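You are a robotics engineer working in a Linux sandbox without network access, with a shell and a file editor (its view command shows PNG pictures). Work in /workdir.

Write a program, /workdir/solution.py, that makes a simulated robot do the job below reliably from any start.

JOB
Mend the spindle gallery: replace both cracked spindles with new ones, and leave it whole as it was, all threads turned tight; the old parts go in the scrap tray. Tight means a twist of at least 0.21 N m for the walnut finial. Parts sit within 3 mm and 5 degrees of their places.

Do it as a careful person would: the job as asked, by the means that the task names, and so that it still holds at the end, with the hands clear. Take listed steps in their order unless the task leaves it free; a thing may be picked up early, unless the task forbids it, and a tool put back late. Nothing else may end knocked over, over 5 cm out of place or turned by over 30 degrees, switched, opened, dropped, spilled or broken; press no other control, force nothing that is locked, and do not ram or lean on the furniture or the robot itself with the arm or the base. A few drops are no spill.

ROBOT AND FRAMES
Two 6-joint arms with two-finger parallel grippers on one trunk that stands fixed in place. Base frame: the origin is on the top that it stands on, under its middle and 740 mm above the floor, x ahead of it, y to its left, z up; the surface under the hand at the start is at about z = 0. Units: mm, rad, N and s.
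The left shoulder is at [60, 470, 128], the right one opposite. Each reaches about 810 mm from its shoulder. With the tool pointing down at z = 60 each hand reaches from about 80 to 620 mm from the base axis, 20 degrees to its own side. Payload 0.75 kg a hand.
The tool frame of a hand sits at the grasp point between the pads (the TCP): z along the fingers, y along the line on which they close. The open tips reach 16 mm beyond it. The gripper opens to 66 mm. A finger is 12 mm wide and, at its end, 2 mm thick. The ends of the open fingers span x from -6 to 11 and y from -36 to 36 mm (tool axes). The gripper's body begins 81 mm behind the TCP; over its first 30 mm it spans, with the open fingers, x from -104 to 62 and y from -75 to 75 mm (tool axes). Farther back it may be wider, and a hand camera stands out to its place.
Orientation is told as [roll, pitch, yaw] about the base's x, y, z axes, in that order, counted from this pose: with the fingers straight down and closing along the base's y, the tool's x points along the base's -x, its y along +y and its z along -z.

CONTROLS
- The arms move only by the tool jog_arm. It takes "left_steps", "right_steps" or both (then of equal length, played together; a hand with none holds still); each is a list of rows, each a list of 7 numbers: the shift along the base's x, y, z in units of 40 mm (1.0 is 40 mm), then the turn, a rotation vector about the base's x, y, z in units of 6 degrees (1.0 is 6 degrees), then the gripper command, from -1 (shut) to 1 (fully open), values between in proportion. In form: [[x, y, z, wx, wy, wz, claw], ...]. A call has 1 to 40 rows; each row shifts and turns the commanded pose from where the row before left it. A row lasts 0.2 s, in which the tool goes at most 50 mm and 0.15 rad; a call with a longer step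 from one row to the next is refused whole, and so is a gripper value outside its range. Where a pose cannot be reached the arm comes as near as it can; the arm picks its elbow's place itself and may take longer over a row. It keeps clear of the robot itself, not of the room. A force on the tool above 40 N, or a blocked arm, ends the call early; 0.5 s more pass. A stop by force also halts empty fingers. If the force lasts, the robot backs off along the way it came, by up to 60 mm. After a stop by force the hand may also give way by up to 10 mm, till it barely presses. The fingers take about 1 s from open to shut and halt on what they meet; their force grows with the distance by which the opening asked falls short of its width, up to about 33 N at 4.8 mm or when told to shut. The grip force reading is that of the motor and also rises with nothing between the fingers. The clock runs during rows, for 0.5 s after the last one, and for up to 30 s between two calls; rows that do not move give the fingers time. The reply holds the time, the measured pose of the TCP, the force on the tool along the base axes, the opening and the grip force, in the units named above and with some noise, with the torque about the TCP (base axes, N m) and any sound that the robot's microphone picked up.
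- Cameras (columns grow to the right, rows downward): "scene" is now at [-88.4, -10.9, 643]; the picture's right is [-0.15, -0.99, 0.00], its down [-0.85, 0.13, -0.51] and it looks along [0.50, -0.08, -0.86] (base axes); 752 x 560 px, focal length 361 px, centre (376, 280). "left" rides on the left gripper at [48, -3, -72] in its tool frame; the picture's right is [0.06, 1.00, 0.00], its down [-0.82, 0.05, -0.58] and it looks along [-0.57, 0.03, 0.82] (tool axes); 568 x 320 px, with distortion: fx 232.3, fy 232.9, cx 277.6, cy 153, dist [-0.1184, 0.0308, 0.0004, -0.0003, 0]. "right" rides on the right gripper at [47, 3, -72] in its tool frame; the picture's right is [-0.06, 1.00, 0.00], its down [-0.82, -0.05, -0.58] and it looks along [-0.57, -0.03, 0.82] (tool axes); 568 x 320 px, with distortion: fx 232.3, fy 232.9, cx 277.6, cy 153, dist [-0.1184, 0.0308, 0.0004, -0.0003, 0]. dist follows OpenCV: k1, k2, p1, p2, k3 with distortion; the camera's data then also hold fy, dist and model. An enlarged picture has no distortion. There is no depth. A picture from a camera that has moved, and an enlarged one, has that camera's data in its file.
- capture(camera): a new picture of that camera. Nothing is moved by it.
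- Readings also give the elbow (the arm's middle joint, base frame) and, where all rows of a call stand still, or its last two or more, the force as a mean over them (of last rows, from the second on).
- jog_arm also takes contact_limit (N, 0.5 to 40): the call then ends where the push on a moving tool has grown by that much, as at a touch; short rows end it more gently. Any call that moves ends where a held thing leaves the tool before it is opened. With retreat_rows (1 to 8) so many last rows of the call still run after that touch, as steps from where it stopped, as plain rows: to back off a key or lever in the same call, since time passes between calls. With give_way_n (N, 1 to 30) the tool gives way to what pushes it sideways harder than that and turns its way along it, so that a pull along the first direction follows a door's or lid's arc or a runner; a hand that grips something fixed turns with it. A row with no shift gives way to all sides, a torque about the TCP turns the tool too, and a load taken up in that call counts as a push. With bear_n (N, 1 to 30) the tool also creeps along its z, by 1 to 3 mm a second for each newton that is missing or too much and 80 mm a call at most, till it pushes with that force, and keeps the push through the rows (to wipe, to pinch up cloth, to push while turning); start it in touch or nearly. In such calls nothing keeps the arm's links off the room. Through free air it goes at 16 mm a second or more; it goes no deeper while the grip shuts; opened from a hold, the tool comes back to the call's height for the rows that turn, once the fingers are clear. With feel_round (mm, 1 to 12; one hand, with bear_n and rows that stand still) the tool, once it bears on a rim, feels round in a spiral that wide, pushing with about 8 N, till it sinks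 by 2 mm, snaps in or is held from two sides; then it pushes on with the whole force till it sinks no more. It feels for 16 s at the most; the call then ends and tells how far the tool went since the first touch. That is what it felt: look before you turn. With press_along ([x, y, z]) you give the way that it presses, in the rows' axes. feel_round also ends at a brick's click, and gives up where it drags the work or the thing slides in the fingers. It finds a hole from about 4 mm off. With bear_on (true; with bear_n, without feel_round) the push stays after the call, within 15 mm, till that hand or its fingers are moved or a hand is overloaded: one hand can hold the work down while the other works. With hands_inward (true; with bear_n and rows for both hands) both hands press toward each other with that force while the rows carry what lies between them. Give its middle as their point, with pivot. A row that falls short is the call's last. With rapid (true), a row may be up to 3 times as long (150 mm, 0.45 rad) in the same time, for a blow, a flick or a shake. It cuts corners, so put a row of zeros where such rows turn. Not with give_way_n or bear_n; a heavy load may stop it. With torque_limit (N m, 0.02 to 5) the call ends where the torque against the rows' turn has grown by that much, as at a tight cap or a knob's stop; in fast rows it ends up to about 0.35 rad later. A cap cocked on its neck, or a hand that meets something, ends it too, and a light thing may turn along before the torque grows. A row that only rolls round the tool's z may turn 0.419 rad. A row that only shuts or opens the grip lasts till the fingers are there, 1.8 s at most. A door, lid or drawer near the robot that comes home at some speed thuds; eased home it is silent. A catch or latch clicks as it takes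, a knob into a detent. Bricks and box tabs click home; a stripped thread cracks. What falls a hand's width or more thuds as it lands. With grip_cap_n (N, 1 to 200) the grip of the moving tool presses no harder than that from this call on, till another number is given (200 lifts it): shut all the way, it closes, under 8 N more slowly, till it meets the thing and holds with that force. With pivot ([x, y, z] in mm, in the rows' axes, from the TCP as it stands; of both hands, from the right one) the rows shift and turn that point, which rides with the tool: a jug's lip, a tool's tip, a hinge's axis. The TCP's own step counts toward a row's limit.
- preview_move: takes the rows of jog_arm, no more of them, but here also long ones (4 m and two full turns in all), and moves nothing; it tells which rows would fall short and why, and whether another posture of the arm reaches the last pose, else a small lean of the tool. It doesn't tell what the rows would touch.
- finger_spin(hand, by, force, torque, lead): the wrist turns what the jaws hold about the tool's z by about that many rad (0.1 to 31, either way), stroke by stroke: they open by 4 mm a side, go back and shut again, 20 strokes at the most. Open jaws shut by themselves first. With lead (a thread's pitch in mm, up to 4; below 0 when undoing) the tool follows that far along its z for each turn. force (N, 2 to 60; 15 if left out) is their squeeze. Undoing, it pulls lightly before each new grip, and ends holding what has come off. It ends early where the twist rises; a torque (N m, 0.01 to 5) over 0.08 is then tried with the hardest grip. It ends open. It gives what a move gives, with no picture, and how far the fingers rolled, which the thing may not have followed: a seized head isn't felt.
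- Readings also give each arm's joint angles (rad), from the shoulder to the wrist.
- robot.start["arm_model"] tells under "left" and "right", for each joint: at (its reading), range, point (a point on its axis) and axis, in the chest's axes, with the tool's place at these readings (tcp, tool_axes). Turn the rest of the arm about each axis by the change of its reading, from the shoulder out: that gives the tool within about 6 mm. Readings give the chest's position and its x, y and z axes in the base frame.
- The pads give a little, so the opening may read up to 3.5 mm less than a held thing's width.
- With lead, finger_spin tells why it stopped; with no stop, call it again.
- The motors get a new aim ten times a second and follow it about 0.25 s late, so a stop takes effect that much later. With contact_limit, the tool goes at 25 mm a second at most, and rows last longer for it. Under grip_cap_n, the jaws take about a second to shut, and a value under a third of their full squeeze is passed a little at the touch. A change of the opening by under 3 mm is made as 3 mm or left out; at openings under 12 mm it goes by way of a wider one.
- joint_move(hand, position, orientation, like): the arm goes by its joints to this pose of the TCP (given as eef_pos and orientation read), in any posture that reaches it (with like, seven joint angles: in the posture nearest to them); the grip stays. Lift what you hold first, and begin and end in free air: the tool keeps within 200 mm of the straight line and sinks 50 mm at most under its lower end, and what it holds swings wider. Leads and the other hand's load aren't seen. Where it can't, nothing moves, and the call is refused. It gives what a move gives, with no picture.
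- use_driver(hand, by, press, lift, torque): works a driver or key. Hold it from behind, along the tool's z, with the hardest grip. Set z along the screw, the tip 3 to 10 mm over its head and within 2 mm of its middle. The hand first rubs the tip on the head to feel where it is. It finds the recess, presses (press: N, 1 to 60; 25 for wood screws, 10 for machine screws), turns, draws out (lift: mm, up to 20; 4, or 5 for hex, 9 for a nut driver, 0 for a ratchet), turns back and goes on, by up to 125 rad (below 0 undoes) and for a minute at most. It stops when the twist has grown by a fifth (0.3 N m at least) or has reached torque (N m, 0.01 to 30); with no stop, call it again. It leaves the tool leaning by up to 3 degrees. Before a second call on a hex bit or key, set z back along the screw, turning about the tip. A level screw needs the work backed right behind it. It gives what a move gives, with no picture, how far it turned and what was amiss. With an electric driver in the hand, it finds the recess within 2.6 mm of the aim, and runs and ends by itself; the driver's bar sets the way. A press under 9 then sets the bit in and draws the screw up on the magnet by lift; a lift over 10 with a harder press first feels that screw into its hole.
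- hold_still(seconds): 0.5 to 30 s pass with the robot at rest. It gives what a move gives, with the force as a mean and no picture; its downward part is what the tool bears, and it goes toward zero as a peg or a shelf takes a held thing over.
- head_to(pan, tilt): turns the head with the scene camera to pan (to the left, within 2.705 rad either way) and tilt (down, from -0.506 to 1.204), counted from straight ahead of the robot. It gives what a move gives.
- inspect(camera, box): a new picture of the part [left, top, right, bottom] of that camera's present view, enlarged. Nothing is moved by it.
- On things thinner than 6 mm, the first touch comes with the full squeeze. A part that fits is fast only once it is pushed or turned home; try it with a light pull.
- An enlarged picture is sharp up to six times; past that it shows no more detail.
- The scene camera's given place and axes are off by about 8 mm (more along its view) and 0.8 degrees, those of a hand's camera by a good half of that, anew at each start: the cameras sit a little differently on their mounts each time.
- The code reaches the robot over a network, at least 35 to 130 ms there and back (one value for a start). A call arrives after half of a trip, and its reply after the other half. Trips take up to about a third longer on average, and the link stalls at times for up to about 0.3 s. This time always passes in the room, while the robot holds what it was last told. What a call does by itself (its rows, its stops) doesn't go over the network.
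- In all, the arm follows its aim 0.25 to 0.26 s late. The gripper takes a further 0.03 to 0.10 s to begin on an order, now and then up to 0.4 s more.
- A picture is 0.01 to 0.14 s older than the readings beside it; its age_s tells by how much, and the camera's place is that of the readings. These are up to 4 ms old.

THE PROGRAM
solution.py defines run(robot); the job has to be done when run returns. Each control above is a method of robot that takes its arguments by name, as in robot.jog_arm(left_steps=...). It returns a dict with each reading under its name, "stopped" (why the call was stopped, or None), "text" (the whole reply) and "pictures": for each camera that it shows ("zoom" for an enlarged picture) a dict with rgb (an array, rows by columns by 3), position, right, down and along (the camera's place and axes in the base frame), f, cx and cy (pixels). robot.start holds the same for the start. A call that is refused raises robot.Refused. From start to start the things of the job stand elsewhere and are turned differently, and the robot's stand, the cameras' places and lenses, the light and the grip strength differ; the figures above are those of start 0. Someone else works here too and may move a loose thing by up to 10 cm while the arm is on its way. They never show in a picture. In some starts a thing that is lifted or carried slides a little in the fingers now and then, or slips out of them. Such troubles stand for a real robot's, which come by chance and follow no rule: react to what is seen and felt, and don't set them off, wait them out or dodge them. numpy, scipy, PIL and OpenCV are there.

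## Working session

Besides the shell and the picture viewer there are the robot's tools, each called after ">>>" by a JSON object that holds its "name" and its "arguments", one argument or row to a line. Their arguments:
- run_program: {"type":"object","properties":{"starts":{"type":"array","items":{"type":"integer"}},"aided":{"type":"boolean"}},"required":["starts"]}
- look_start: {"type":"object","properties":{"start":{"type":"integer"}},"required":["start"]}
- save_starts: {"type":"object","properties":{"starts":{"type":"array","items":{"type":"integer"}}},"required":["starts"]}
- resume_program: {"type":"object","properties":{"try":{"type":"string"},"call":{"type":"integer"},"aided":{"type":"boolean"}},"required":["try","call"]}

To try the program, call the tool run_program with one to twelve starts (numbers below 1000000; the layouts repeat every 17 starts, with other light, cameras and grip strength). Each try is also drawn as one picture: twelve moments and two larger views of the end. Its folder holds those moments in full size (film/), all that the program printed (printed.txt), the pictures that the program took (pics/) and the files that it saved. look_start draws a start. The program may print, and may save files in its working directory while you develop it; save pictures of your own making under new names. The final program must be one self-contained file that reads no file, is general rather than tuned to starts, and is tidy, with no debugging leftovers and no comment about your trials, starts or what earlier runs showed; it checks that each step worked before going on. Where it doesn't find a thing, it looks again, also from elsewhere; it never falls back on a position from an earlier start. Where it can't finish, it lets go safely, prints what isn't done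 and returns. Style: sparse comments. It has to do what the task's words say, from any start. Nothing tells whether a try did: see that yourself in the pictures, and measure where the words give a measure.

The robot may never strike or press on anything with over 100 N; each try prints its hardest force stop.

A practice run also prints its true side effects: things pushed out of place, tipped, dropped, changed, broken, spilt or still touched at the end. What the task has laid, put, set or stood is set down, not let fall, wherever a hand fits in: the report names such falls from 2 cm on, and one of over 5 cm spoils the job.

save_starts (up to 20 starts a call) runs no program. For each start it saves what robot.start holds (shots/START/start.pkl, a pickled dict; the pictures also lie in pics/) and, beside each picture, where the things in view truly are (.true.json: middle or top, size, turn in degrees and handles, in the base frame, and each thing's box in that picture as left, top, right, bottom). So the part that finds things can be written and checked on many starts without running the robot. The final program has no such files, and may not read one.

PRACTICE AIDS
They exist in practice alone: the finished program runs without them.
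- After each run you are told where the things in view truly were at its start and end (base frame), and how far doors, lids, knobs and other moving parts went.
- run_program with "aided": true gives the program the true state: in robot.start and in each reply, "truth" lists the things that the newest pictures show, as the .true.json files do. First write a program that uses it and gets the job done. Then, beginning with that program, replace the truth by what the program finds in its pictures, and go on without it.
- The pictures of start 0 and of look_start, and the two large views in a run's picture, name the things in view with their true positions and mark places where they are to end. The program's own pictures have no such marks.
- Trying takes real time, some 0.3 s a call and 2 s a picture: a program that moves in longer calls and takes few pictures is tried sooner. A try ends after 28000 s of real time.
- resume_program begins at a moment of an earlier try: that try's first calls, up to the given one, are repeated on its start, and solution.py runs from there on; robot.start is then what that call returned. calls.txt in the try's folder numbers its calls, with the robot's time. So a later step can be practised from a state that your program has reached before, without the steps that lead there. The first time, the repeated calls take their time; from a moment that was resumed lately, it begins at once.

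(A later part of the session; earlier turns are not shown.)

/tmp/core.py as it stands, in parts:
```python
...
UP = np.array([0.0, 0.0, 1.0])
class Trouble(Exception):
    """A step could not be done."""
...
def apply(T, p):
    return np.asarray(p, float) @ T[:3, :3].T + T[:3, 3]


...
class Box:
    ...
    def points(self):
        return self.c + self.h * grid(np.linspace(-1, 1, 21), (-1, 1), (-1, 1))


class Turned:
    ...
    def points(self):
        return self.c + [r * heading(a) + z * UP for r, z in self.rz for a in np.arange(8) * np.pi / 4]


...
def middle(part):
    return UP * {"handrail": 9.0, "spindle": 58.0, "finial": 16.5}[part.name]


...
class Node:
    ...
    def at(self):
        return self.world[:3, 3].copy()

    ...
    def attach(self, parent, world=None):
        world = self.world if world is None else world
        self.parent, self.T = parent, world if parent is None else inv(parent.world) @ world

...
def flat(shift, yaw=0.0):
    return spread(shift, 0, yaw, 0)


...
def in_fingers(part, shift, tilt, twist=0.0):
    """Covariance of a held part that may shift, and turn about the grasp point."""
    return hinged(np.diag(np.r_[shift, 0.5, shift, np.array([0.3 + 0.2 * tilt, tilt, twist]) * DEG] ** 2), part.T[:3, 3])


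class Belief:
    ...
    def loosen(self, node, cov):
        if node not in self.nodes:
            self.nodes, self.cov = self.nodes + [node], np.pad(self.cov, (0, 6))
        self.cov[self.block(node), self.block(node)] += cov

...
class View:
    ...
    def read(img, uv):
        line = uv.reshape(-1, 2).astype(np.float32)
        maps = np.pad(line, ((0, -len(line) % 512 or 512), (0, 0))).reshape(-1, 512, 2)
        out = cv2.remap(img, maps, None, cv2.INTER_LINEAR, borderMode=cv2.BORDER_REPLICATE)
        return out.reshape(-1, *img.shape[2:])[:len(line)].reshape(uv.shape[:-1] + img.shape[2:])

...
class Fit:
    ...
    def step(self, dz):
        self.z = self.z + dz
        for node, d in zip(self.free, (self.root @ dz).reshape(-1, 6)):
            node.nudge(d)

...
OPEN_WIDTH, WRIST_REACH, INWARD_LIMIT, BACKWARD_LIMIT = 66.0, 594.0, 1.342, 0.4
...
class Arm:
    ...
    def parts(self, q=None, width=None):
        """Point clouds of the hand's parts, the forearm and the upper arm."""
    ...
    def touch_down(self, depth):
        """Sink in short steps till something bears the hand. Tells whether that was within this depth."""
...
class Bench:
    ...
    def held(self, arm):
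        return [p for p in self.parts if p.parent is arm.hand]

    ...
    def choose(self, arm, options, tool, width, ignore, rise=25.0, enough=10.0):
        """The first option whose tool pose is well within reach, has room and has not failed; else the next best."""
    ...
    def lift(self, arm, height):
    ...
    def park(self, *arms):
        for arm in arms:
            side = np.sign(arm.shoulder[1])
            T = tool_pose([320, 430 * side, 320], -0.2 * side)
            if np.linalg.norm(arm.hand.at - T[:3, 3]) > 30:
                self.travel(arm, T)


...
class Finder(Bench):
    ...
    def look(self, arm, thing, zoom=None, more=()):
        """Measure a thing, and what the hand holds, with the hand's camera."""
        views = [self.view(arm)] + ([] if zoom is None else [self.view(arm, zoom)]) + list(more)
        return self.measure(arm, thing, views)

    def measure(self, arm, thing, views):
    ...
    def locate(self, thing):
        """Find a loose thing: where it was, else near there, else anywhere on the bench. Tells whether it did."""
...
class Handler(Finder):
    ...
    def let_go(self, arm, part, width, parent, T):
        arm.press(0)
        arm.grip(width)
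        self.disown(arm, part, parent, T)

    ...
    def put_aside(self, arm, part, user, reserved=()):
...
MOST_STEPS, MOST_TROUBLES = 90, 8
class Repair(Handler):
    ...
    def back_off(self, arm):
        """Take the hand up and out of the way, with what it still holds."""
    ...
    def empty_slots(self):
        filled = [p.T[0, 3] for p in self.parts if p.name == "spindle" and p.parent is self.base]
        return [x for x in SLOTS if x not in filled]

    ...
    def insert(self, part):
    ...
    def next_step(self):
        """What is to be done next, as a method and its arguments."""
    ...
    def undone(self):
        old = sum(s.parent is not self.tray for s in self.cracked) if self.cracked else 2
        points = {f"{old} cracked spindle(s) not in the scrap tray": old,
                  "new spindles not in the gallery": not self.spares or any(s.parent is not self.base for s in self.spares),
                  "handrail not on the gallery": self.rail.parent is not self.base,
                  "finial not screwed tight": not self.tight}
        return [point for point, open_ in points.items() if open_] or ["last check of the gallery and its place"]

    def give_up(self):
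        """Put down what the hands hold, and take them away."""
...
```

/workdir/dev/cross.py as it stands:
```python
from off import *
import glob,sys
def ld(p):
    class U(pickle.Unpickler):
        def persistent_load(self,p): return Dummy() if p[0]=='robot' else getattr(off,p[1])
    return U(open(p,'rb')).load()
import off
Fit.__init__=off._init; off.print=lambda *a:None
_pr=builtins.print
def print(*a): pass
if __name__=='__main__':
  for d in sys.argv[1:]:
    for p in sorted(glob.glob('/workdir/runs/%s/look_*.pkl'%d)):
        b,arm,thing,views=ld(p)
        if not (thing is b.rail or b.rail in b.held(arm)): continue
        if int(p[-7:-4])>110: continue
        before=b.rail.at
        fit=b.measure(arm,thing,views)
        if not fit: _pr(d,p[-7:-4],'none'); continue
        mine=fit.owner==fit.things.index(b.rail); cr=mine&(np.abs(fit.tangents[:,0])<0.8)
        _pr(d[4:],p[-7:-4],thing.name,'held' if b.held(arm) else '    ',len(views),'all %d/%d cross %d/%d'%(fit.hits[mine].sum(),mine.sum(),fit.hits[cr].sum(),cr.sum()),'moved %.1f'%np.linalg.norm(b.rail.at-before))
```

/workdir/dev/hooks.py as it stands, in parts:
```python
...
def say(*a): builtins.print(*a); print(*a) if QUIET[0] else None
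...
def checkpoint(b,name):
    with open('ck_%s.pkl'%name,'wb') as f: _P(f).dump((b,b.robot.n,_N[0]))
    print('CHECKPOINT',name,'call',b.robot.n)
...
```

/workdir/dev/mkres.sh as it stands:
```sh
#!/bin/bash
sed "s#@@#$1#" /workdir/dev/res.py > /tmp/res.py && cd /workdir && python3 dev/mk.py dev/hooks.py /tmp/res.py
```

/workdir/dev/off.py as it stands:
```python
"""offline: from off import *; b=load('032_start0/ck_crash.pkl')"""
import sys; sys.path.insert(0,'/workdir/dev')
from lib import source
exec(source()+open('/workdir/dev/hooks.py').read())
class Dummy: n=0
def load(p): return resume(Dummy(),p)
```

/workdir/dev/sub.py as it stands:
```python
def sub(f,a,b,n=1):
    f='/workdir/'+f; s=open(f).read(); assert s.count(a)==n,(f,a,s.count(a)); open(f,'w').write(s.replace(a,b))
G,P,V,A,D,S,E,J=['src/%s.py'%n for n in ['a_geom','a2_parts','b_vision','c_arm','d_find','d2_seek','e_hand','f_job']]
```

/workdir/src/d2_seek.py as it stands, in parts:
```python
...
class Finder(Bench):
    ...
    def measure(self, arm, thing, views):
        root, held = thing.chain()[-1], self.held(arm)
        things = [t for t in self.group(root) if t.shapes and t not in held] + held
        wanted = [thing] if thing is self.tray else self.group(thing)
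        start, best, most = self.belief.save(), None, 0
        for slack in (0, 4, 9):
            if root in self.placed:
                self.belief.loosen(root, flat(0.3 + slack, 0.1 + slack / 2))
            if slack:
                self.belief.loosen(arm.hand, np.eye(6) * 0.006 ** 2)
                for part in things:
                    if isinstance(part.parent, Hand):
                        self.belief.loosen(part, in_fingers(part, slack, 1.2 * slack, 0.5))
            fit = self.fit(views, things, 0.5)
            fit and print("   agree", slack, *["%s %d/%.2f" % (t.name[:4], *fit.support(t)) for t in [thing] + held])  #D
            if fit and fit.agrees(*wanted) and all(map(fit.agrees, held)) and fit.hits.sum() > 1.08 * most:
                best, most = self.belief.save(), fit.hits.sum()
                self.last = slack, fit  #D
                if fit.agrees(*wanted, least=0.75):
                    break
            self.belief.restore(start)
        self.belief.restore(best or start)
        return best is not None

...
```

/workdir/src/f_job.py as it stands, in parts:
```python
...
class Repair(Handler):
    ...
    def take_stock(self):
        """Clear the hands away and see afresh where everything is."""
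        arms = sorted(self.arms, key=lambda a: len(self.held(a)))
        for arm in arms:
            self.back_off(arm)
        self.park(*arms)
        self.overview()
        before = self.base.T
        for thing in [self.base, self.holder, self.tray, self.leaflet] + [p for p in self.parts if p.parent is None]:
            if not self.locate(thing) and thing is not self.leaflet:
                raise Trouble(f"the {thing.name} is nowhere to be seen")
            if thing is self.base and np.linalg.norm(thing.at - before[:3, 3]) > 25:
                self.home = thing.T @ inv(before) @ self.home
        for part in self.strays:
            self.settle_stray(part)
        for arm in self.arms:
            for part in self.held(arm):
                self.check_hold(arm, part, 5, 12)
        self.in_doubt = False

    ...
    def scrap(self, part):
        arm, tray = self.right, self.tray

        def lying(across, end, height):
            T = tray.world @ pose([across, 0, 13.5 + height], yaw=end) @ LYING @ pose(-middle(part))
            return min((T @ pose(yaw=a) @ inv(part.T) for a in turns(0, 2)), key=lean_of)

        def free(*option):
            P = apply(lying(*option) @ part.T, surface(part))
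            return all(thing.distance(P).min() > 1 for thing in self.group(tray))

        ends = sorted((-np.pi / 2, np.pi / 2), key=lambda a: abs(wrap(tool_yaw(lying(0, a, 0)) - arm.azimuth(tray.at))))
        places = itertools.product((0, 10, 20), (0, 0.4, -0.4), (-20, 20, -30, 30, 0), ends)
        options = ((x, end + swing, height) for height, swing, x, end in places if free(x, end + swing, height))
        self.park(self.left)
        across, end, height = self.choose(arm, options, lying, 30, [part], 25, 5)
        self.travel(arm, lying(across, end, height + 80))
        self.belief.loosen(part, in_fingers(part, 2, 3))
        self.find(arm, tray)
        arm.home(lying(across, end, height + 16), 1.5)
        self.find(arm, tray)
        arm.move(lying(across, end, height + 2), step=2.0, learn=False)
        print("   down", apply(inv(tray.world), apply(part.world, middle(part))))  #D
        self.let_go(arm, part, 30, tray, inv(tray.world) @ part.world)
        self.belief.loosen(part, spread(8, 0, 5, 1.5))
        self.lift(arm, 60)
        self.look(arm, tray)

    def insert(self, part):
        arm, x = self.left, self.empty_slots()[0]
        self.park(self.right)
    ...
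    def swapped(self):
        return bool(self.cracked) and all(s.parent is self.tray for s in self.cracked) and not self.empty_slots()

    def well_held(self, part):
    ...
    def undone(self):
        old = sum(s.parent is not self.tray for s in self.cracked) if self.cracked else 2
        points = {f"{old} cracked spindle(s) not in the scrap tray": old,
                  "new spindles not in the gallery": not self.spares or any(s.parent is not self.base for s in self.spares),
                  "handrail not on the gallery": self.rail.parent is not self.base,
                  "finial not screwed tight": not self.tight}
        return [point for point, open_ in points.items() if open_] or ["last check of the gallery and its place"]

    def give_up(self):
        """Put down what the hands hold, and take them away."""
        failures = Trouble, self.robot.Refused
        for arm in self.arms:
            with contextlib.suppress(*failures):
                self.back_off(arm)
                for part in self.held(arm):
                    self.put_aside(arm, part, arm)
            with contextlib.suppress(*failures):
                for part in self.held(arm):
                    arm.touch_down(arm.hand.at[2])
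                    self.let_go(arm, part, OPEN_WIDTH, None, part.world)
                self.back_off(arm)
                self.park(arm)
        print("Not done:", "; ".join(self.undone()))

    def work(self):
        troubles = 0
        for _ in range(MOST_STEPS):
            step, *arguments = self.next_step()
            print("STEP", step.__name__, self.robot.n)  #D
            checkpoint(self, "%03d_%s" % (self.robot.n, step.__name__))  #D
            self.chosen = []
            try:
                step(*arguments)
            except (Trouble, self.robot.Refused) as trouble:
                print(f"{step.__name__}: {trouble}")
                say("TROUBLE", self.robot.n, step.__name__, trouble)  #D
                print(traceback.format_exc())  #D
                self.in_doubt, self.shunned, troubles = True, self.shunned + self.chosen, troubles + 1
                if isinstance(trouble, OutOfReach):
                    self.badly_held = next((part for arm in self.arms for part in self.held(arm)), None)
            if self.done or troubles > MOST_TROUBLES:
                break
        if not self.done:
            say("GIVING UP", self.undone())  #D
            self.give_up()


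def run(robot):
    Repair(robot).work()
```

```bash
cd /workdir && cat > /tmp/e.py <<'E'
import sys; sys.path.insert(0,'/workdir/dev')
from sub import *
sub(S,'''                        self.belief.loosen(part, in_fingers(part, slack, 1.2 * slack, 0.5))
''','''                        self.belief.loosen(part, in_fingers(part, slack, 1.2 * slack, 0.5))
                    elif part.parent is self.tray:
                        self.belief.loosen(part, flat(slack, slack / 2))
''')
sub(J,"(-20, 20, -30, 30, 0), ends)","(-17, 17, -28, 28, 0), ends)")
sub(J,"self.choose(arm, options, lying, 30, [part], 25, 5)","self.choose(arm, options, lying, 27, [part], 25, 3)")
sub(J,"self.let_go(arm, part, 30, tray,","self.let_go(arm, part, 27, tray,")
sub(J,'''        self.lift(arm, 60)
        self.look(arm, tray)
''','''        self.lift(arm, 60)
        if not self.look(arm, part):
            part.attach(None)
            raise Trouble("the spindle is not to be seen in the tray")
''')
sub(J,'''            if not self.locate(thing) and thing is not self.leaflet:
                raise Trouble(f"the {thing.name} is nowhere to be seen")
''','''            found = self.locate(thing)
            if not found and thing in self.cracked:  # the gallery can be mended without it
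                self.parts.remove(thing)
            elif not found and thing is not self.leaflet:
                raise Trouble(f"the {thing.name} is nowhere to be seen")
''')
sub(J,'''        return bool(self.cracked) and all(s.parent is self.tray for s in self.cracked) and not self.empty_slots()
''','''        gone = [s.parent is self.tray or s not in self.parts for s in self.cracked]
        return bool(gone) and all(gone) and not self.empty_slots()
''')
sub(J,'''                  "finial not screwed tight": not self.tight}
        return [point for point, open_ in points.items() if open_] or ["last check of the gallery and its place"]
''','''                  "finial not screwed tight": not self.tight,
                  "gallery not seen whole and in its place": not self.done}
        return [point for point, is_open in points.items() if is_open]
''')
old=open(J).read(); a=old.index("    def give_up(self):"); 
sub(J,old[a:],'''    def give_up(self):
        """Put down what the hands hold, and take them away."""
        for arm in self.arms:
            with contextlib.suppress(Exception):
                self.back_off(arm)
                for part in self.held(arm):
                    self.put_aside(arm, part, arm)
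            with contextlib.suppress(Exception):
                for part in self.held(arm):
                    arm.touch_down(arm.hand.at[2])
                    self.let_go(arm, part, OPEN_WIDTH, None, part.world)
                self.back_off(arm)
                self.park(arm)
        print("Not done:", "; ".join(self.undone()))

    def work(self):
        """Go step by step; after any trouble, see afresh how things stand and go on from there."""
        troubles = 0
        for _ in range(MOST_STEPS):
            self.chosen = []
            try:
                step, *arguments = self.next_step()
                print("STEP", step.__name__, self.robot.n)  #D
                checkpoint(self, "%03d_%s" % (self.robot.n, step.__name__))  #D
                step(*arguments)
            except Exception as trouble:
                print("Trouble:", trouble)
                say("TROUBLE", self.robot.n, step.__name__, repr(trouble))  #D
                print(traceback.format_exc())  #D
                self.in_doubt, self.shunned, troubles = True, self.shunned + self.chosen, troubles + 1
                if isinstance(trouble, OutOfReach):
                    self.badly_held = next((part for arm in self.arms for part in self.held(arm)), None)
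            if self.done or troubles > MOST_TROUBLES:
                break
        if self.undone():
            say("GIVING UP", self.undone())  #D
            self.give_up()


def run(robot):
    Repair(robot).work()
''')
E
python3 /tmp/e.py; cd dev; cat > scrapchk.py <<'E'
from cross import *
from cross import _pr
import re
for d in sys.argv[1:]:
    L=open(d+'/log.txt').read().split('\n')
    for i,l in enumerate(L):
        if l.startswith('   down [') and 'scrap t' in L[i+1]:
            n=int(L[i+1].split()[1]); b,arm,thing,views=ld(d+'/look_%03d.pkl'%n); log=[]
            off.print=lambda *a: log.append(' '.join(map(str,a[1:])))
            part=min((s for s in b.cracked if s.parent is b.tray),key=lambda s:np.linalg.norm(apply(s.world,middle(s))[:2]-arm.hand.at[:2]))
            ok=b.measure(arm,part,views); _pr(d[-4:],n,ok,log)
E
(OMP_NUM_THREADS=1 python3 scrapchk.py ../runs/058_* >/tmp/o1 & OMP_NUM_THREADS=1 python3 scrapchk.py ../runs/063_* >/tmp/o2; wait); cat /tmp/o1 /tmp/o2 | cut -c1-100 | paste - - 
```

```text
3005 49 True ['0 spin 156/0.98']	3005 59 True ['0 spin 69/0.44', '4 spin 97/0.65', '9 spin 99/0.67']
3012 46 True ['0 spin 142/0.93']	3012 56 True ['0 spin 129/0.84']
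3017 51 True ['0 spin 151/0.99']	3017 62 True ['0 spin 127/0.98']
3018 52 True ['0 spin 128/0.96']	3018 62 True ['0 spin 126/0.97']
3019 49 True ['0 spin 124/0.95']	3019 59 True ['0 spin 120/0.92']
3020 47 True ['0 spin 150/0.92']	3020 57 True ['0 spin 154/0.95']
3021 53 True ['0 spin 127/0.99']	3021 63 True ['0 spin 65/0.59', '4 spin 67/0.60', '9 spin 68/0.61']
3022 48 True ['0 spin 120/0.98']	3022 60 True ['0 spin 114/0.95']
3023 48 True ['0 spin 148/0.95']	3023 58 True ['0 spin 149/0.94']
3024 52 True ['0 spin 151/0.91']	3024 62 True ['0 spin 148/0.91']
3025 47 True ['0 spin 119/0.97']	3025 57 True ['0 spin 122/0.99']
3026 49 True ['0 spin 117/0.90']	3026 59 True ['0 spin 117/0.89']
3027 48 True ['0 spin 126/0.93', '4 spin 126/0.93', '9 spin 127/0.94']	3027 58 True ['0 spin 151/0.98']
3028 51 True ['0 spin 137/0.89']	3028 61 True ['0 spin 152/0.96']
3029 51 True ['0 spin 148/0.97']	3029 61 True ['0 spin 143/0.97']
3030 46 True ['0 spin 152/0.99']	3030 56 True ['0 spin 154/0.98']
3031 48 True ['0 spin 148/0.94']	3031 58 True ['0 spin 141/0.98']
3032 51 True ['0 spin 124/0.95']	3032 61 True ['0 spin 83/0.70', '4 spin 83/0.70', '9 spin 83/0.70']
3033 52 True ['0 spin 151/0.97']	3033 62 True ['0 spin 144/0.95']
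3034 48 True ['0 spin 124/0.98']	3034 58 True ['0 spin 118/0.94']
3035 53 True ['0 spin 125/0.95']	3035 63 True ['0 spin 122/0.95']
3036 47 True ['0 spin 151/0.96']	3036 57 True ['0 spin 91/0.61', '4 spin 97/0.66', '9 spin 80/0.67']
3037 46 True ['0 spin 128/0.98']	3037 56 True ['0 spin 123/0.99']
3038 52 True ['0 spin 158/1.00']	3038 62 True ['0 spin 149/0.94']
```

```bash
cd /workdir && ls && wc -l src/*.py && cat dev/mk.py && python3 dev/mk.py && python3 -m py_compile solution.py && wc -l solution.py
```

```text
dev
mont.py
pics
runs
shots
solution.py
src
src_v1
src_v2
src_v3
src_v4
src_v5
src_v6
start0
    78 src/a2_parts.py
   249 src/a_geom.py
   424 src/b_vision.py
   288 src/c_arm.py
   195 src/d2_seek.py
   224 src/d_find.py
   199 src/e_hand.py
   674 src/f_job.py
  2331 total
import sys
sys.path.insert(0,'/workdir/dev')
from lib import source
src=source()
if len(sys.argv)==1: src=''.join(l for l in src.splitlines(True) if not l.rstrip().endswith('#D'))
open('/workdir/solution.py','w').write(src+''.join(open(f).read() for f in sys.argv[1:]))
2301 solution.py
```

```bash
cd /workdir && sed -n 1,520p solution.py
```

```text
"""Mend the spindle gallery: swap both cracked spindles, refit the handrail, tighten the finial."""
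import contextlib
import copy
import functools
import itertools

import cv2
import numpy as np
from scipy.spatial.distance import cdist
from scipy.spatial.transform import Rotation

DEG = np.pi / 180
UP = np.array([0.0, 0.0, 1.0])


class Trouble(Exception):
    """A step could not be done."""


class OutOfReach(Trouble):
    """A hand has no pose from which to do a step."""


# ---------------------------------------------------------------- poses

def turn(v):
    return cv2.Rodrigues(np.asarray(v, float))[0]


def rotvec(R):
    return Rotation.from_matrix(R).as_rotvec()


def pose(p=(0, 0, 0), R=None, yaw=0.0):
    T = np.eye(4)
    T[:3, :3] = turn(UP * yaw) if R is None else R
    T[:3, 3] = p
    return T


def inv(T):
    return pose(-T[:3, :3].T @ T[:3, 3], T[:3, :3].T)


def apply(T, p):
    return np.asarray(p, float) @ T[:3, :3].T + T[:3, 3]


def shifted(T, d):
    return pose(T[:3, 3] + d, T[:3, :3])


def about(p, v):
    """The motion that turns by the rotation vector v about the point p."""
    return pose(p, turn(v)) @ pose(-np.asarray(p, float))


def yaw_of(T):
    return np.arctan2(T[1, 0], T[0, 0])


def tilt_of(T):
    return np.arccos(np.clip(T[2, 2], -1, 1))


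def lean_of(T):
    """How far a tool's z is from pointing straight down."""
    return np.pi - tilt_of(T)


def wrap(a, period=2 * np.pi):
    return (a + period / 2) % period - period / 2


def unit(v):
    return v / (np.linalg.norm(v, axis=-1, keepdims=True) + 1e-12)


def heading(a):
    return np.array([np.cos(a), np.sin(a), 0.0])


def ramp(x, low, high):
    return np.clip((x - low) / (high - low), 0, 1)


def grid(*axes):
    return np.stack(np.meshgrid(*axes, indexing="ij"), -1).reshape(-1, len(axes))


def turns(first=0.0, step=15):
    """All yaws, the nearest to the first one first."""
    return [first + a * DEG for a in sorted(range(-180, 180, step), key=abs)]


def tool_yaw(T):
    return np.arctan2(-T[0, 1], T[1, 1])


def tool_pose(p, yaw, lean=0.0):
    """Fingers down; a positive lean swings the tips away from the camera's side."""
    return pose(p, turn(UP * yaw) @ turn([0, -lean, 0]) @ np.diag([-1.0, 1, -1]))


# ---------------------------------------------------------------- shapes

class Box:
    def __init__(self, centre, size, foot_edges=True):
        self.c, self.h, self.foot_edges = np.array(centre, float), np.array(size, float) / 2, foot_edges

    def edges(self, eye, step):
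        """Points, tangents and outward directions of the edges that face the eye."""
        out = []
        e = eye - self.c
        for k, i, j in ((0, 1, 2), (1, 0, 2), (2, 0, 1)):
            n = max(2, int(2 * self.h[k] / step))
            for si in (-1, 1):
                for sj in (-1, 1):
                    front = si * e[i] > self.h[i], sj * e[j] > self.h[j]
                    if not any(front) or (j == 2 and sj < 0 and not self.foot_edges):
                        continue
                    P, D, N = np.zeros((3, n, 3))
                    P[:, k] = ((np.arange(n) + 0.5) / n * 2 - 1) * (self.h[k] - 1)
                    P[:, i], P[:, j], D[:, k] = si * self.h[i], sj * self.h[j], 1
                    if not all(front):
                        N[:, i], N[:, j] = si, sj
                    out.append((P + self.c, D, N))
        return out

    def hides(self, P, eye):
        d = eye - P
        d = np.where(np.abs(d) < 1e-9, 1e-9, d)
        a, b = (self.c - self.h + 0.1 - P) / d, (self.c + self.h - 0.1 - P) / d
        return np.maximum(np.minimum(a, b).max(1), 0) < np.minimum(np.maximum(a, b).min(1), 1)

    def distance(self, P):
        d = np.abs(P - self.c) - self.h
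        return np.linalg.norm(np.maximum(d, 0), axis=-1) + np.minimum(d.max(-1), 0)

    def points(self):
        return self.c + self.h * grid(np.linspace(-1, 1, 21), (-1, 1), (-1, 1))


class Turned:
    """A solid of revolution about z; the profile is (radius, height), rising."""

    def __init__(self, profile, at=(0, 0, 0)):
        self.rz, self.c = np.array(profile, float), np.array(at, float)

    def edges(self, eye, step):
        e = eye - self.c
        rho, phi = np.hypot(e[0], e[1]), np.arctan2(e[1], e[0])
        rz = np.vstack([[0, self.rz[0, 1]], self.rz, [0, self.rz[-1, 1]]])
        seg = np.diff(rz, axis=0)
        nrm = unit(np.c_[seg[:, 1], -seg[:, 0]])
        out = []
        for k in range(1, len(seg)):
            r, z = rz[k]
            a, b = nrm[k - 1], nrm[k]
            th = np.linspace(0, 2 * np.pi, max(12, int(2 * np.pi * r / step * 1.5)), endpoint=False)
            fa, fb = (m[0] * (rho * np.cos(th - phi) - r) + m[1] * (e[2] - z) > 0 for m in (a, b))
            convex = a[0] * b[1] - a[1] * b[0] > 0
            rim = (fa != fb) & convex
            keep = rim | (fa & fb & convex & (a @ b < 0.5))
            c, s, m = np.cos(th[keep]), np.sin(th[keep]), unit(a + b)
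            out.append((np.c_[r * c, r * s, z + 0 * c] + self.c, np.c_[-s, c, 0 * c],
                        np.c_[m[0] * c, m[0] * s, m[1] + 0 * c] * rim[keep, None]))
            if k < len(seg) - 1 and b[0] * rho > 1e-6:
                cos = (b[0] * r - b[1] * (e[2] - z)) / (b[0] * rho)
                n = int(np.hypot(*seg[k]) / step * 1.5 + 0.5)
                if abs(cos) < 1 and n:
                    q = rz[k] + np.outer((np.arange(n) + 0.5) / n, seg[k])
                    for t in (phi + np.arccos(cos), phi - np.arccos(cos)):
                        M = np.array([heading(t), UP])
                        out.append((q @ M + self.c, np.tile(unit(seg[k]) @ M, (n, 1)), np.tile(b @ M, (n, 1))))
        return out

    def hides(self, P, eye):
        p, d = P - self.c, eye - P
        (z0, z1), big = self.rz[[0, -1], 1], self.rz[:, 0].max()
        a, b = (d[:, :2] ** 2).sum(1) + 1e-9, (p[:, :2] * d[:, :2]).sum(1)
        disc = b * b - a * ((p[:, :2] ** 2).sum(1) - big ** 2)
        root = np.sqrt(np.maximum(disc, 0))
        dz = np.where(np.abs(d[:, 2]) < 1e-9, 1e-9, d[:, 2])
        ta, tb = (z0 + 0.1 - p[:, 2]) / dz, (z1 - 0.1 - p[:, 2]) / dz
        lo = np.maximum.reduce([(-b - root) / a, np.minimum(ta, tb), 0 * a])
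        hi = np.minimum.reduce([(-b + root) / a, np.maximum(ta, tb), 0 * a + 1])
        hit = (disc > 0) & (lo < hi)
        t = lo[hit, None] + (hi - lo)[hit, None] * np.linspace(0, 1, 40)
        q = p[hit, None] + t[..., None] * d[hit, None]
        hit[hit] = (np.hypot(q[..., 0], q[..., 1]) < np.interp(q[..., 2], self.rz[:, 1], self.rz[:, 0]) - 0.2).any(1)
        return hit

    def distance(self, P):
        p = P - self.c
        z = np.clip(p[..., 2:] + [-25, -12, -5, 0, 5, 12, 25], self.rz[0, 1], self.rz[-1, 1])
        out = np.hypot(p[..., :1], p[..., 1:2]) - np.interp(z, self.rz[:, 1], self.rz[:, 0])
        return np.hypot(np.maximum(out, 0), p[..., 2:] - z).min(-1)

    def points(self):
        return self.c + [r * heading(a) + z * UP for r, z in self.rz for a in np.arange(8) * np.pi / 4]


class Mark:
    """Edges without a body."""

    def hides(self, P, eye):
        return np.zeros(len(P), bool)

    def distance(self, P):
        return np.full(P.shape[:-1], np.inf)


class Bulk(Box):
    """A body to keep clear of, without edges."""

    hides = Mark.hides

    def edges(self, eye, step):
        return []


class Hole(Mark):
    """The mouth of a hole in a face that looks up (1) or down (-1)."""

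    def __init__(self, radius, at, facing=1):
        self.r, self.c, self.facing = radius, np.array(at, float), facing

    def edges(self, eye, step):
        if (eye[2] - self.c[2]) * self.facing <= 0:
            return []
        th = np.linspace(0, 2 * np.pi, max(12, int(9 * self.r / step)), endpoint=False)
        c, s = np.cos(th), np.sin(th)
        return [(np.c_[c, s, 0 * c] * self.r + self.c, np.c_[-s, c, 0 * c], np.zeros((len(c), 3)))]


class Wire(Mark):
    """A line of corners that is always in sight."""

    def __init__(self, corners):
        self.corners = np.array(corners, float)
        self.c = self.corners.mean(0)

    def edges(self, eye, step):
        out = []
        for a, b in zip(self.corners, self.corners[1:]):
            n = max(1, int(2 * np.linalg.norm(b - a) / step))
            out.append((a + np.outer((np.arange(n) + 0.5) / n, b - a), np.tile(unit(b - a), (n, 1)), np.zeros((n, 3))))
        return out


# ---------------------------------------------------------------- the parts (mm)

SLOTS = (-126.0, -84.0, -42.0, 42.0, 84.0, 126.0)
BASE_TOP, RAIL_SEAT, RAIL_TOP, STUD_TOP, HOLDER_TOP = 30.0, 126.0, 144.0, 154.0, 22.0
TENON, SPINDLE_LENGTH = 10.0, 116.0
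HOLDER_SLOTS = [(x, y) for x in (-69.0, -23.0, 23.0, 69.0) for y in (-25.0, 25.0)]

BASE = [Box((0, 0, 19), (300, 44, 22), False), Box((-112, 0, 4), (28, 96, 8), False),
        Box((112, 0, 4), (28, 96, 8), False), Box((0, 0, 78), (21, 21, 96), False),
        Turned([(4, RAIL_SEAT), (4, STUD_TOP - 2), (3, STUD_TOP)])] + [Hole(5.5, (x, 0, BASE_TOP)) for x in SLOTS]
RAIL = [Box((0, 0, 9), (300, 32, 18)), Hole(4.5, (0, 0, 18)), Hole(4.5, (0, 0, 0), -1)]
RAIL += [Hole(5.5, (x, 0, 0), -1) for x in SLOTS]
HALF_SPINDLE = [(3.6, 0), (5, 1.6), (5, 10), (9, 10.01), (9, 19), (6.5, 22.5), (8.2, 26), (6.6, 30.5), (9.5, 48)]
SPINDLE = [Turned(HALF_SPINDLE + [(r, SPINDLE_LENGTH - z) for r, z in HALF_SPINDLE[::-1]])]
FINIAL = [Turned([(12, 0), (12, 3.5), (16.5, 8.5), (16.5, 22.5), (12.3, 30), (5, 33.5)])]
HOLDER = [Box((0, 0, 11), (184, 96, 22), False)] + [Hole(5.5, (x, y, HOLDER_TOP)) for x, y in HOLDER_SLOTS]
TRAY = [Wire([(x, -85, 30), (x, 85, 30)]) for x in (-65, 65)] + [Wire([(-55, y, 30), (55, y, 30)]) for y in (-95, 95)]
TRAY += [Bulk((x, 0, 15), (5, 190, 30)) for x in (-62.5, 62.5)] + [Bulk((0, y, 15), (130, 5, 30)) for y in (-92.5, 92.5)]
LEAFLET_FACE = [(-210, -91, 0), (210, -91, 0), (210, 57, 265), (-210, 57, 265)]
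LEAFLET = [Wire(LEAFLET_FACE + LEAFLET_FACE[:1])]
LEAFLET += [Bulk((0, 2.5 + 7.4 * k, 13.25 * (k + 1)), (420, 187 - 14.8 * k, 26.5 * (k + 1))) for k in range(10)]
STAND = [Turned([(58, 0), (58, 50), (36, 80)]), Turned([(36, 0), (36, 660)])]
STAND += [Turned([(r, 0), (r, top)], (60, y, 0)) for y in (-470, 470) for r, top in ((135, 15), (90, 170))]


def rectangle(length, width, z):
    return [(-length / 2, -width / 2, z), (length / 2, -width / 2, z), (length / 2, width / 2, z), (-length / 2, width / 2, z)]


def surface(part):
    """Points on a part, in its own frame."""
    return part.shapes[0].points()


def middle(part):
    return UP * {"handrail": 9.0, "spindle": 58.0, "finial": 16.5}[part.name]


def rolled(part, angle):
    """A part's own frame, rolled about the x axis through its middle."""
    return about(middle(part), [angle, 0, 0])


def on_bench(part, T):
    """T shifted so that the part's middle lies over the origin and its lowest point at z = 0."""
    return shifted(T, -apply(T, middle(part)) * [1, 1, 0] - UP * apply(T, surface(part))[:, 2].min())


def radius(thing):
    """A sphere of this size about the thing's origin holds it."""
    return {"spindle": 120, "finial": 40, "leaflet": 360}.get(thing.name, 180)


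def finger_corners(width, side, length=25.0):
    """Outline of a fingertip as its own hand's camera sees it, in the tool frame."""
    y = width / 2 - 0.05
    return np.array([(8.05 + 0.2 * length, y + 1.55 + 0.457 * length, 16 - length), (8.05, y + 1.55, 16), (8.05, y, 16),
                     (-2.05, y, 16), (-2.05 - 0.358 * length, y + 0.1 * length, 16 - length)]) * [1, side, 1]


def frustum(near, far, count):
    """Points that fill the space between two rectangles, each given as x0, x1, y0, y1, z."""
    a, b, c = grid(*(np.linspace(0, 1, n) for n in count)).T
    x0, x1, y0, y1, z = (np.outer(1 - c, near) + np.outer(c, far)).T
    return np.c_[x0 + a * (x1 - x0), y0 + b * (y1 - y0), z]


@functools.lru_cache(None)
def hand_parts(width):
    """Point clouds in the tool frame: two fingertips, their roots, the body, the camera and the wrist."""
    y = width / 2
    tip, knuckle, root = (-6, 9, y, y + 2, 16), (-16, 16, y, y + 20, -22), (-34, 28, y, y + 42, -81)
    parts = [frustum(a, b, (4, 2, 6)) * [1, s, 1] for a, b in ((tip, knuckle), (knuckle, root)) for s in (1, -1)]
    return parts + [frustum((-104, 62, -75, 75, -81), (-104, 62, -75, 75, -130), (9, 8, 2)),
                    frustum((35, 70, -24, 24, -58), (35, 85, -24, 24, -110), (3, 3, 2)),
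                    frustum((-45, 45, -45, 45, -130), (-45, 45, -45, 45, -240), (3, 3, 4))]


# ---------------------------------------------------------------- pictures

class Node:
    """A frame that may ride on another one and may carry shapes."""

    def __init__(self, name, T=None, shapes=(), parent=None, colour="oak"):
        self.name, self.shapes, self.parent, self.colour = name, list(shapes), parent, colour
        self.T = np.eye(4) if T is None else T

    @property
    def world(self):
        return self.T if self.parent is None else self.parent.world @ self.T

    @property
    def at(self):
        return self.world[:3, 3].copy()

    def chain(self):
        return [self] + (self.parent.chain() if self.parent else [])

    def attach(self, parent, world=None):
        world = self.world if world is None else world
        self.parent, self.T = parent, world if parent is None else inv(parent.world) @ world

    def basis(self):
        """The small motion, in base axes, that each of the node's six parameters makes."""
        return np.eye(6) if self.parent is None else np.kron(np.eye(2), self.parent.world[:3, :3])

    def nudge(self, d):
        self.T = pose(self.T[:3, 3] + d[:3], turn(d[3:]) @ self.T[:3, :3])

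    def distance(self, P):
        local = apply(inv(self.world), P)
        return np.min([shape.distance(local) for shape in self.shapes], axis=0)


def spread(shift, tilt=0.0, yaw=0.0, height=None):
    """Covariance of a node's pose: mm and degrees."""
    s = np.array([shift, shift, shift if height is None else height, tilt * DEG, tilt * DEG, yaw * DEG])
    return np.diag(s ** 2)


def flat(shift, yaw=0.0):
    return spread(shift, 0, yaw, 0)


def hinged(cov, offset):
    """This covariance for a node whose origin lies that far from the point it turns about."""
    lever = np.eye(6)
    lever[:3, 3:] = np.cross(np.eye(3), offset).T
    return lever @ cov @ lever.T


def in_fingers(part, shift, tilt, twist=0.0):
    """Covariance of a held part that may shift, and turn about the grasp point."""
    return hinged(np.diag(np.r_[shift, 0.5, shift, np.array([0.3 + 0.2 * tilt, tilt, twist]) * DEG] ** 2), part.T[:3, 3])


class Belief:
    """The joint covariance of all nodes whose pose is uncertain."""

    def __init__(self):
        self.nodes, self.cov = [], np.zeros((0, 0))

    def block(self, node):
        i = 6 * self.nodes.index(node)
        return slice(i, i + 6)

    def loosen(self, node, cov):
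        if node not in self.nodes:
            self.nodes, self.cov = self.nodes + [node], np.pad(self.cov, (0, 6))
        self.cov[self.block(node), self.block(node)] += cov

    def fix(self, node):
        if node in self.nodes:
            self.cov = np.delete(np.delete(self.cov, self.block(node), 0), self.block(node), 1)
            self.nodes = [n for n in self.nodes if n is not node]

    def reset(self, node, cov):
        self.fix(node)
        self.loosen(node, cov)

    def save(self):
        return self.nodes, self.cov.copy(), [dict(vars(n)) for n in self.nodes]

    def restore(self, saved):
        self.nodes, self.cov = saved[0], saved[1].copy()
        for node, state in zip(self.nodes, saved[2]):
            vars(node).update(state)
            node.nudge(np.zeros(6))


def camera_pose(pic):
    axes = np.array([pic["right"], pic["down"], pic["along"]]).T
    return pose(pic["position"], Rotation.from_matrix(axes).as_matrix())


class View:
    """A picture, with the node of the camera that took it."""

    def __init__(self, pic, camera):
        self.camera, self.rgb = camera, np.asarray(pic["rgb"])
        self.f = np.array([pic["f"], pic.get("fy", pic["f"])])
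        self.c = np.array([pic["cx"], pic["cy"]]) - 0.5
        self.dist = np.array(pic.get("dist", np.zeros(5)), float)
        self.size = np.array(self.rgb.shape[1::-1])
        self.smooth = cv2.GaussianBlur(self.rgb.astype(np.float32), (0, 0), 0.7)
        r, g, b = cv2.split(self.smooth)
        self.grey = (r + g + b) / 3
        self.planes = np.dstack([self.grey, 1.2 * (r - b), 1.5 * (r - g)])
        self.blind = np.zeros(self.grey.shape, bool)
        self._relief = {}

    def pixel(self, Q):
        """Pixels of points given in the camera's axes."""
        xy = Q[..., :2] / np.maximum(Q[..., 2:], 1.0)
        if self.dist.any():
            k1, k2, p1, p2, k3 = self.dist
            x, y = xy[..., 0], xy[..., 1]
            r2 = np.minimum(x * x + y * y, 4.0)
            k = 1 + r2 * (k1 + r2 * (k2 + r2 * k3))
            xy = np.stack([x * k + 2 * p1 * x * y + p2 * (r2 + 2 * x * x),
                           y * k + p1 * (r2 + 2 * y * y) + 2 * p2 * x * y], -1)
        return xy * self.f + self.c

    def project(self, P):
        return self.pixel(apply(inv(self.camera.world), P))

    def on_plane(self, uv, z):
        K = np.array([[self.f[0], 0, self.c[0]], [0, self.f[1], self.c[1]], [0, 0, 1]])
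        xy = cv2.undistortPoints(np.array(uv, float).reshape(-1, 1, 2), K, self.dist)[:, 0]
        C = self.camera.world
        d = np.c_[xy, np.ones(len(xy))] @ C[:3, :3].T
        return C[:3, 3] + d * ((z - C[2, 3]) / d[:, 2:])

    def sees(self, uv, margin=2):
        ok = ((uv >= margin) & (uv <= self.size - 1 - margin)).all(-1)
        u, v = np.moveaxis(np.clip(uv, 0, self.size - 1).round().astype(int), -1, 0)
        return ok & ~self.blind[v, u]

    def cover(self, polygon, margin=3):
        """Mark a polygon of pixels as hidden by the robot."""
        mask = np.zeros(self.blind.shape, np.uint8)
        cv2.fillPoly(mask, [np.clip(polygon, -2e4, 2e4).round().astype(np.int32)], 1)
        self.blind |= cv2.dilate(mask, np.ones((2 * margin + 1,) * 2, np.uint8)) > 0

    def cover_hull(self, P):
        Q = apply(inv(self.camera.world), P)
        if (Q[:, 2] > 30).sum() > 2:
            self.cover(cv2.convexHull(self.pixel(Q[Q[:, 2] > 30]).astype(np.float32))[:, 0])

    def without(self, things):
        """The same view, blind to the edges of these things."""
        outline, mask = Outline(self, things, spacing=2.0), np.zeros(self.blind.shape, np.uint8)
        for u, v in self.project(outline.placed(outline.P)).round().astype(int):
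            cv2.circle(mask, (int(u), int(v)), 2, 1, -1)
        view = copy.copy(self)
        view.blind, view._relief = self.blind | (mask > 0), {}
        return view

    @staticmethod
    def read(img, uv):
        line = uv.reshape(-1, 2).astype(np.float32)
        maps = np.pad(line, ((0, -len(line) % 512 or 512), (0, 0))).reshape(-1, 512, 2)
        out = cv2.remap(img, maps, None, cv2.INTER_LINEAR, borderMode=cv2.BORDER_REPLICATE)
        return out.reshape(-1, *img.shape[2:])[:len(line)].reshape(uv.shape[:-1] + img.shape[2:])

    def tint(self, name):
        """How well each pixel has a colour, 0 to 1, judged against the grey bench top."""
        uv = self.project(grid(np.arange(80, 480, 10.0), np.arange(-380, 380, 10.0), [0.0]))
        top = self.read(self.smooth, uv[self.sees(uv)]) + 4
        top = top[(np.ptp(top, axis=1) < 0.3 * top.max(1, initial=0)) & (top.min(1, initial=255) > 50)]
        r, g, b = cv2.split(np.log((self.smooth + 4) / (np.median(top, 0) if len(top) > 20 else 130)).astype(np.float32))
        red = ramp(r - 2 * g + b, 0.3, 0.5)
        wood = ramp(np.maximum(r - b, 1.8 * (g - b)), 0.18, 0.35) * (1 - red) * ramp(r, -1.6, -1.2)
        glare, plain = ramp(self.smooth[..., :2].min(2), 243, 251), (1 - wood) * (1 - red)
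        return {"red": red, "oak": np.maximum(wood, 0.6 * glare), "walnut": wood * ramp(r - 2 * g + b, -0.06, 0.03),
                "weathered": (ramp(r - b, 0.06, 0.14) - ramp(r - b, 0.42, 0.56)) * (1 - red),
                "pale": ramp(g, -0.3, 0.15) * plain, "grey": ramp(g, -0.9, -0.6) * plain}[name]

    def changed(self, earlier):
        """Which pixels differ from those of an earlier view from the same place, whatever the exposure."""
        d = cv2.GaussianBlur(np.log((self.smooth + 10) / (earlier.smooth + 10)), (0, 0), 1.0)
        d = np.abs(d - np.median(d[self.grey > 50], 0)).max(2)
        return cv2.dilate(((d > 0.1) | earlier.blind).astype(np.float32), np.ones((3, 3)))

    def relief(self, blur):
        """Edge strength, 0 to 1, for eight edge directions, spread over blur pixels."""
        if blur not in self._relief:
            scale = 1 / (cv2.GaussianBlur(self.grey, (0, 0), 2) + 25)[..., None]
            gx, gy = (cv2.Sobel(self.planes, cv2.CV_32F, *o, scale=0.125) * scale for o in ((1, 0), (0, 1)))
```

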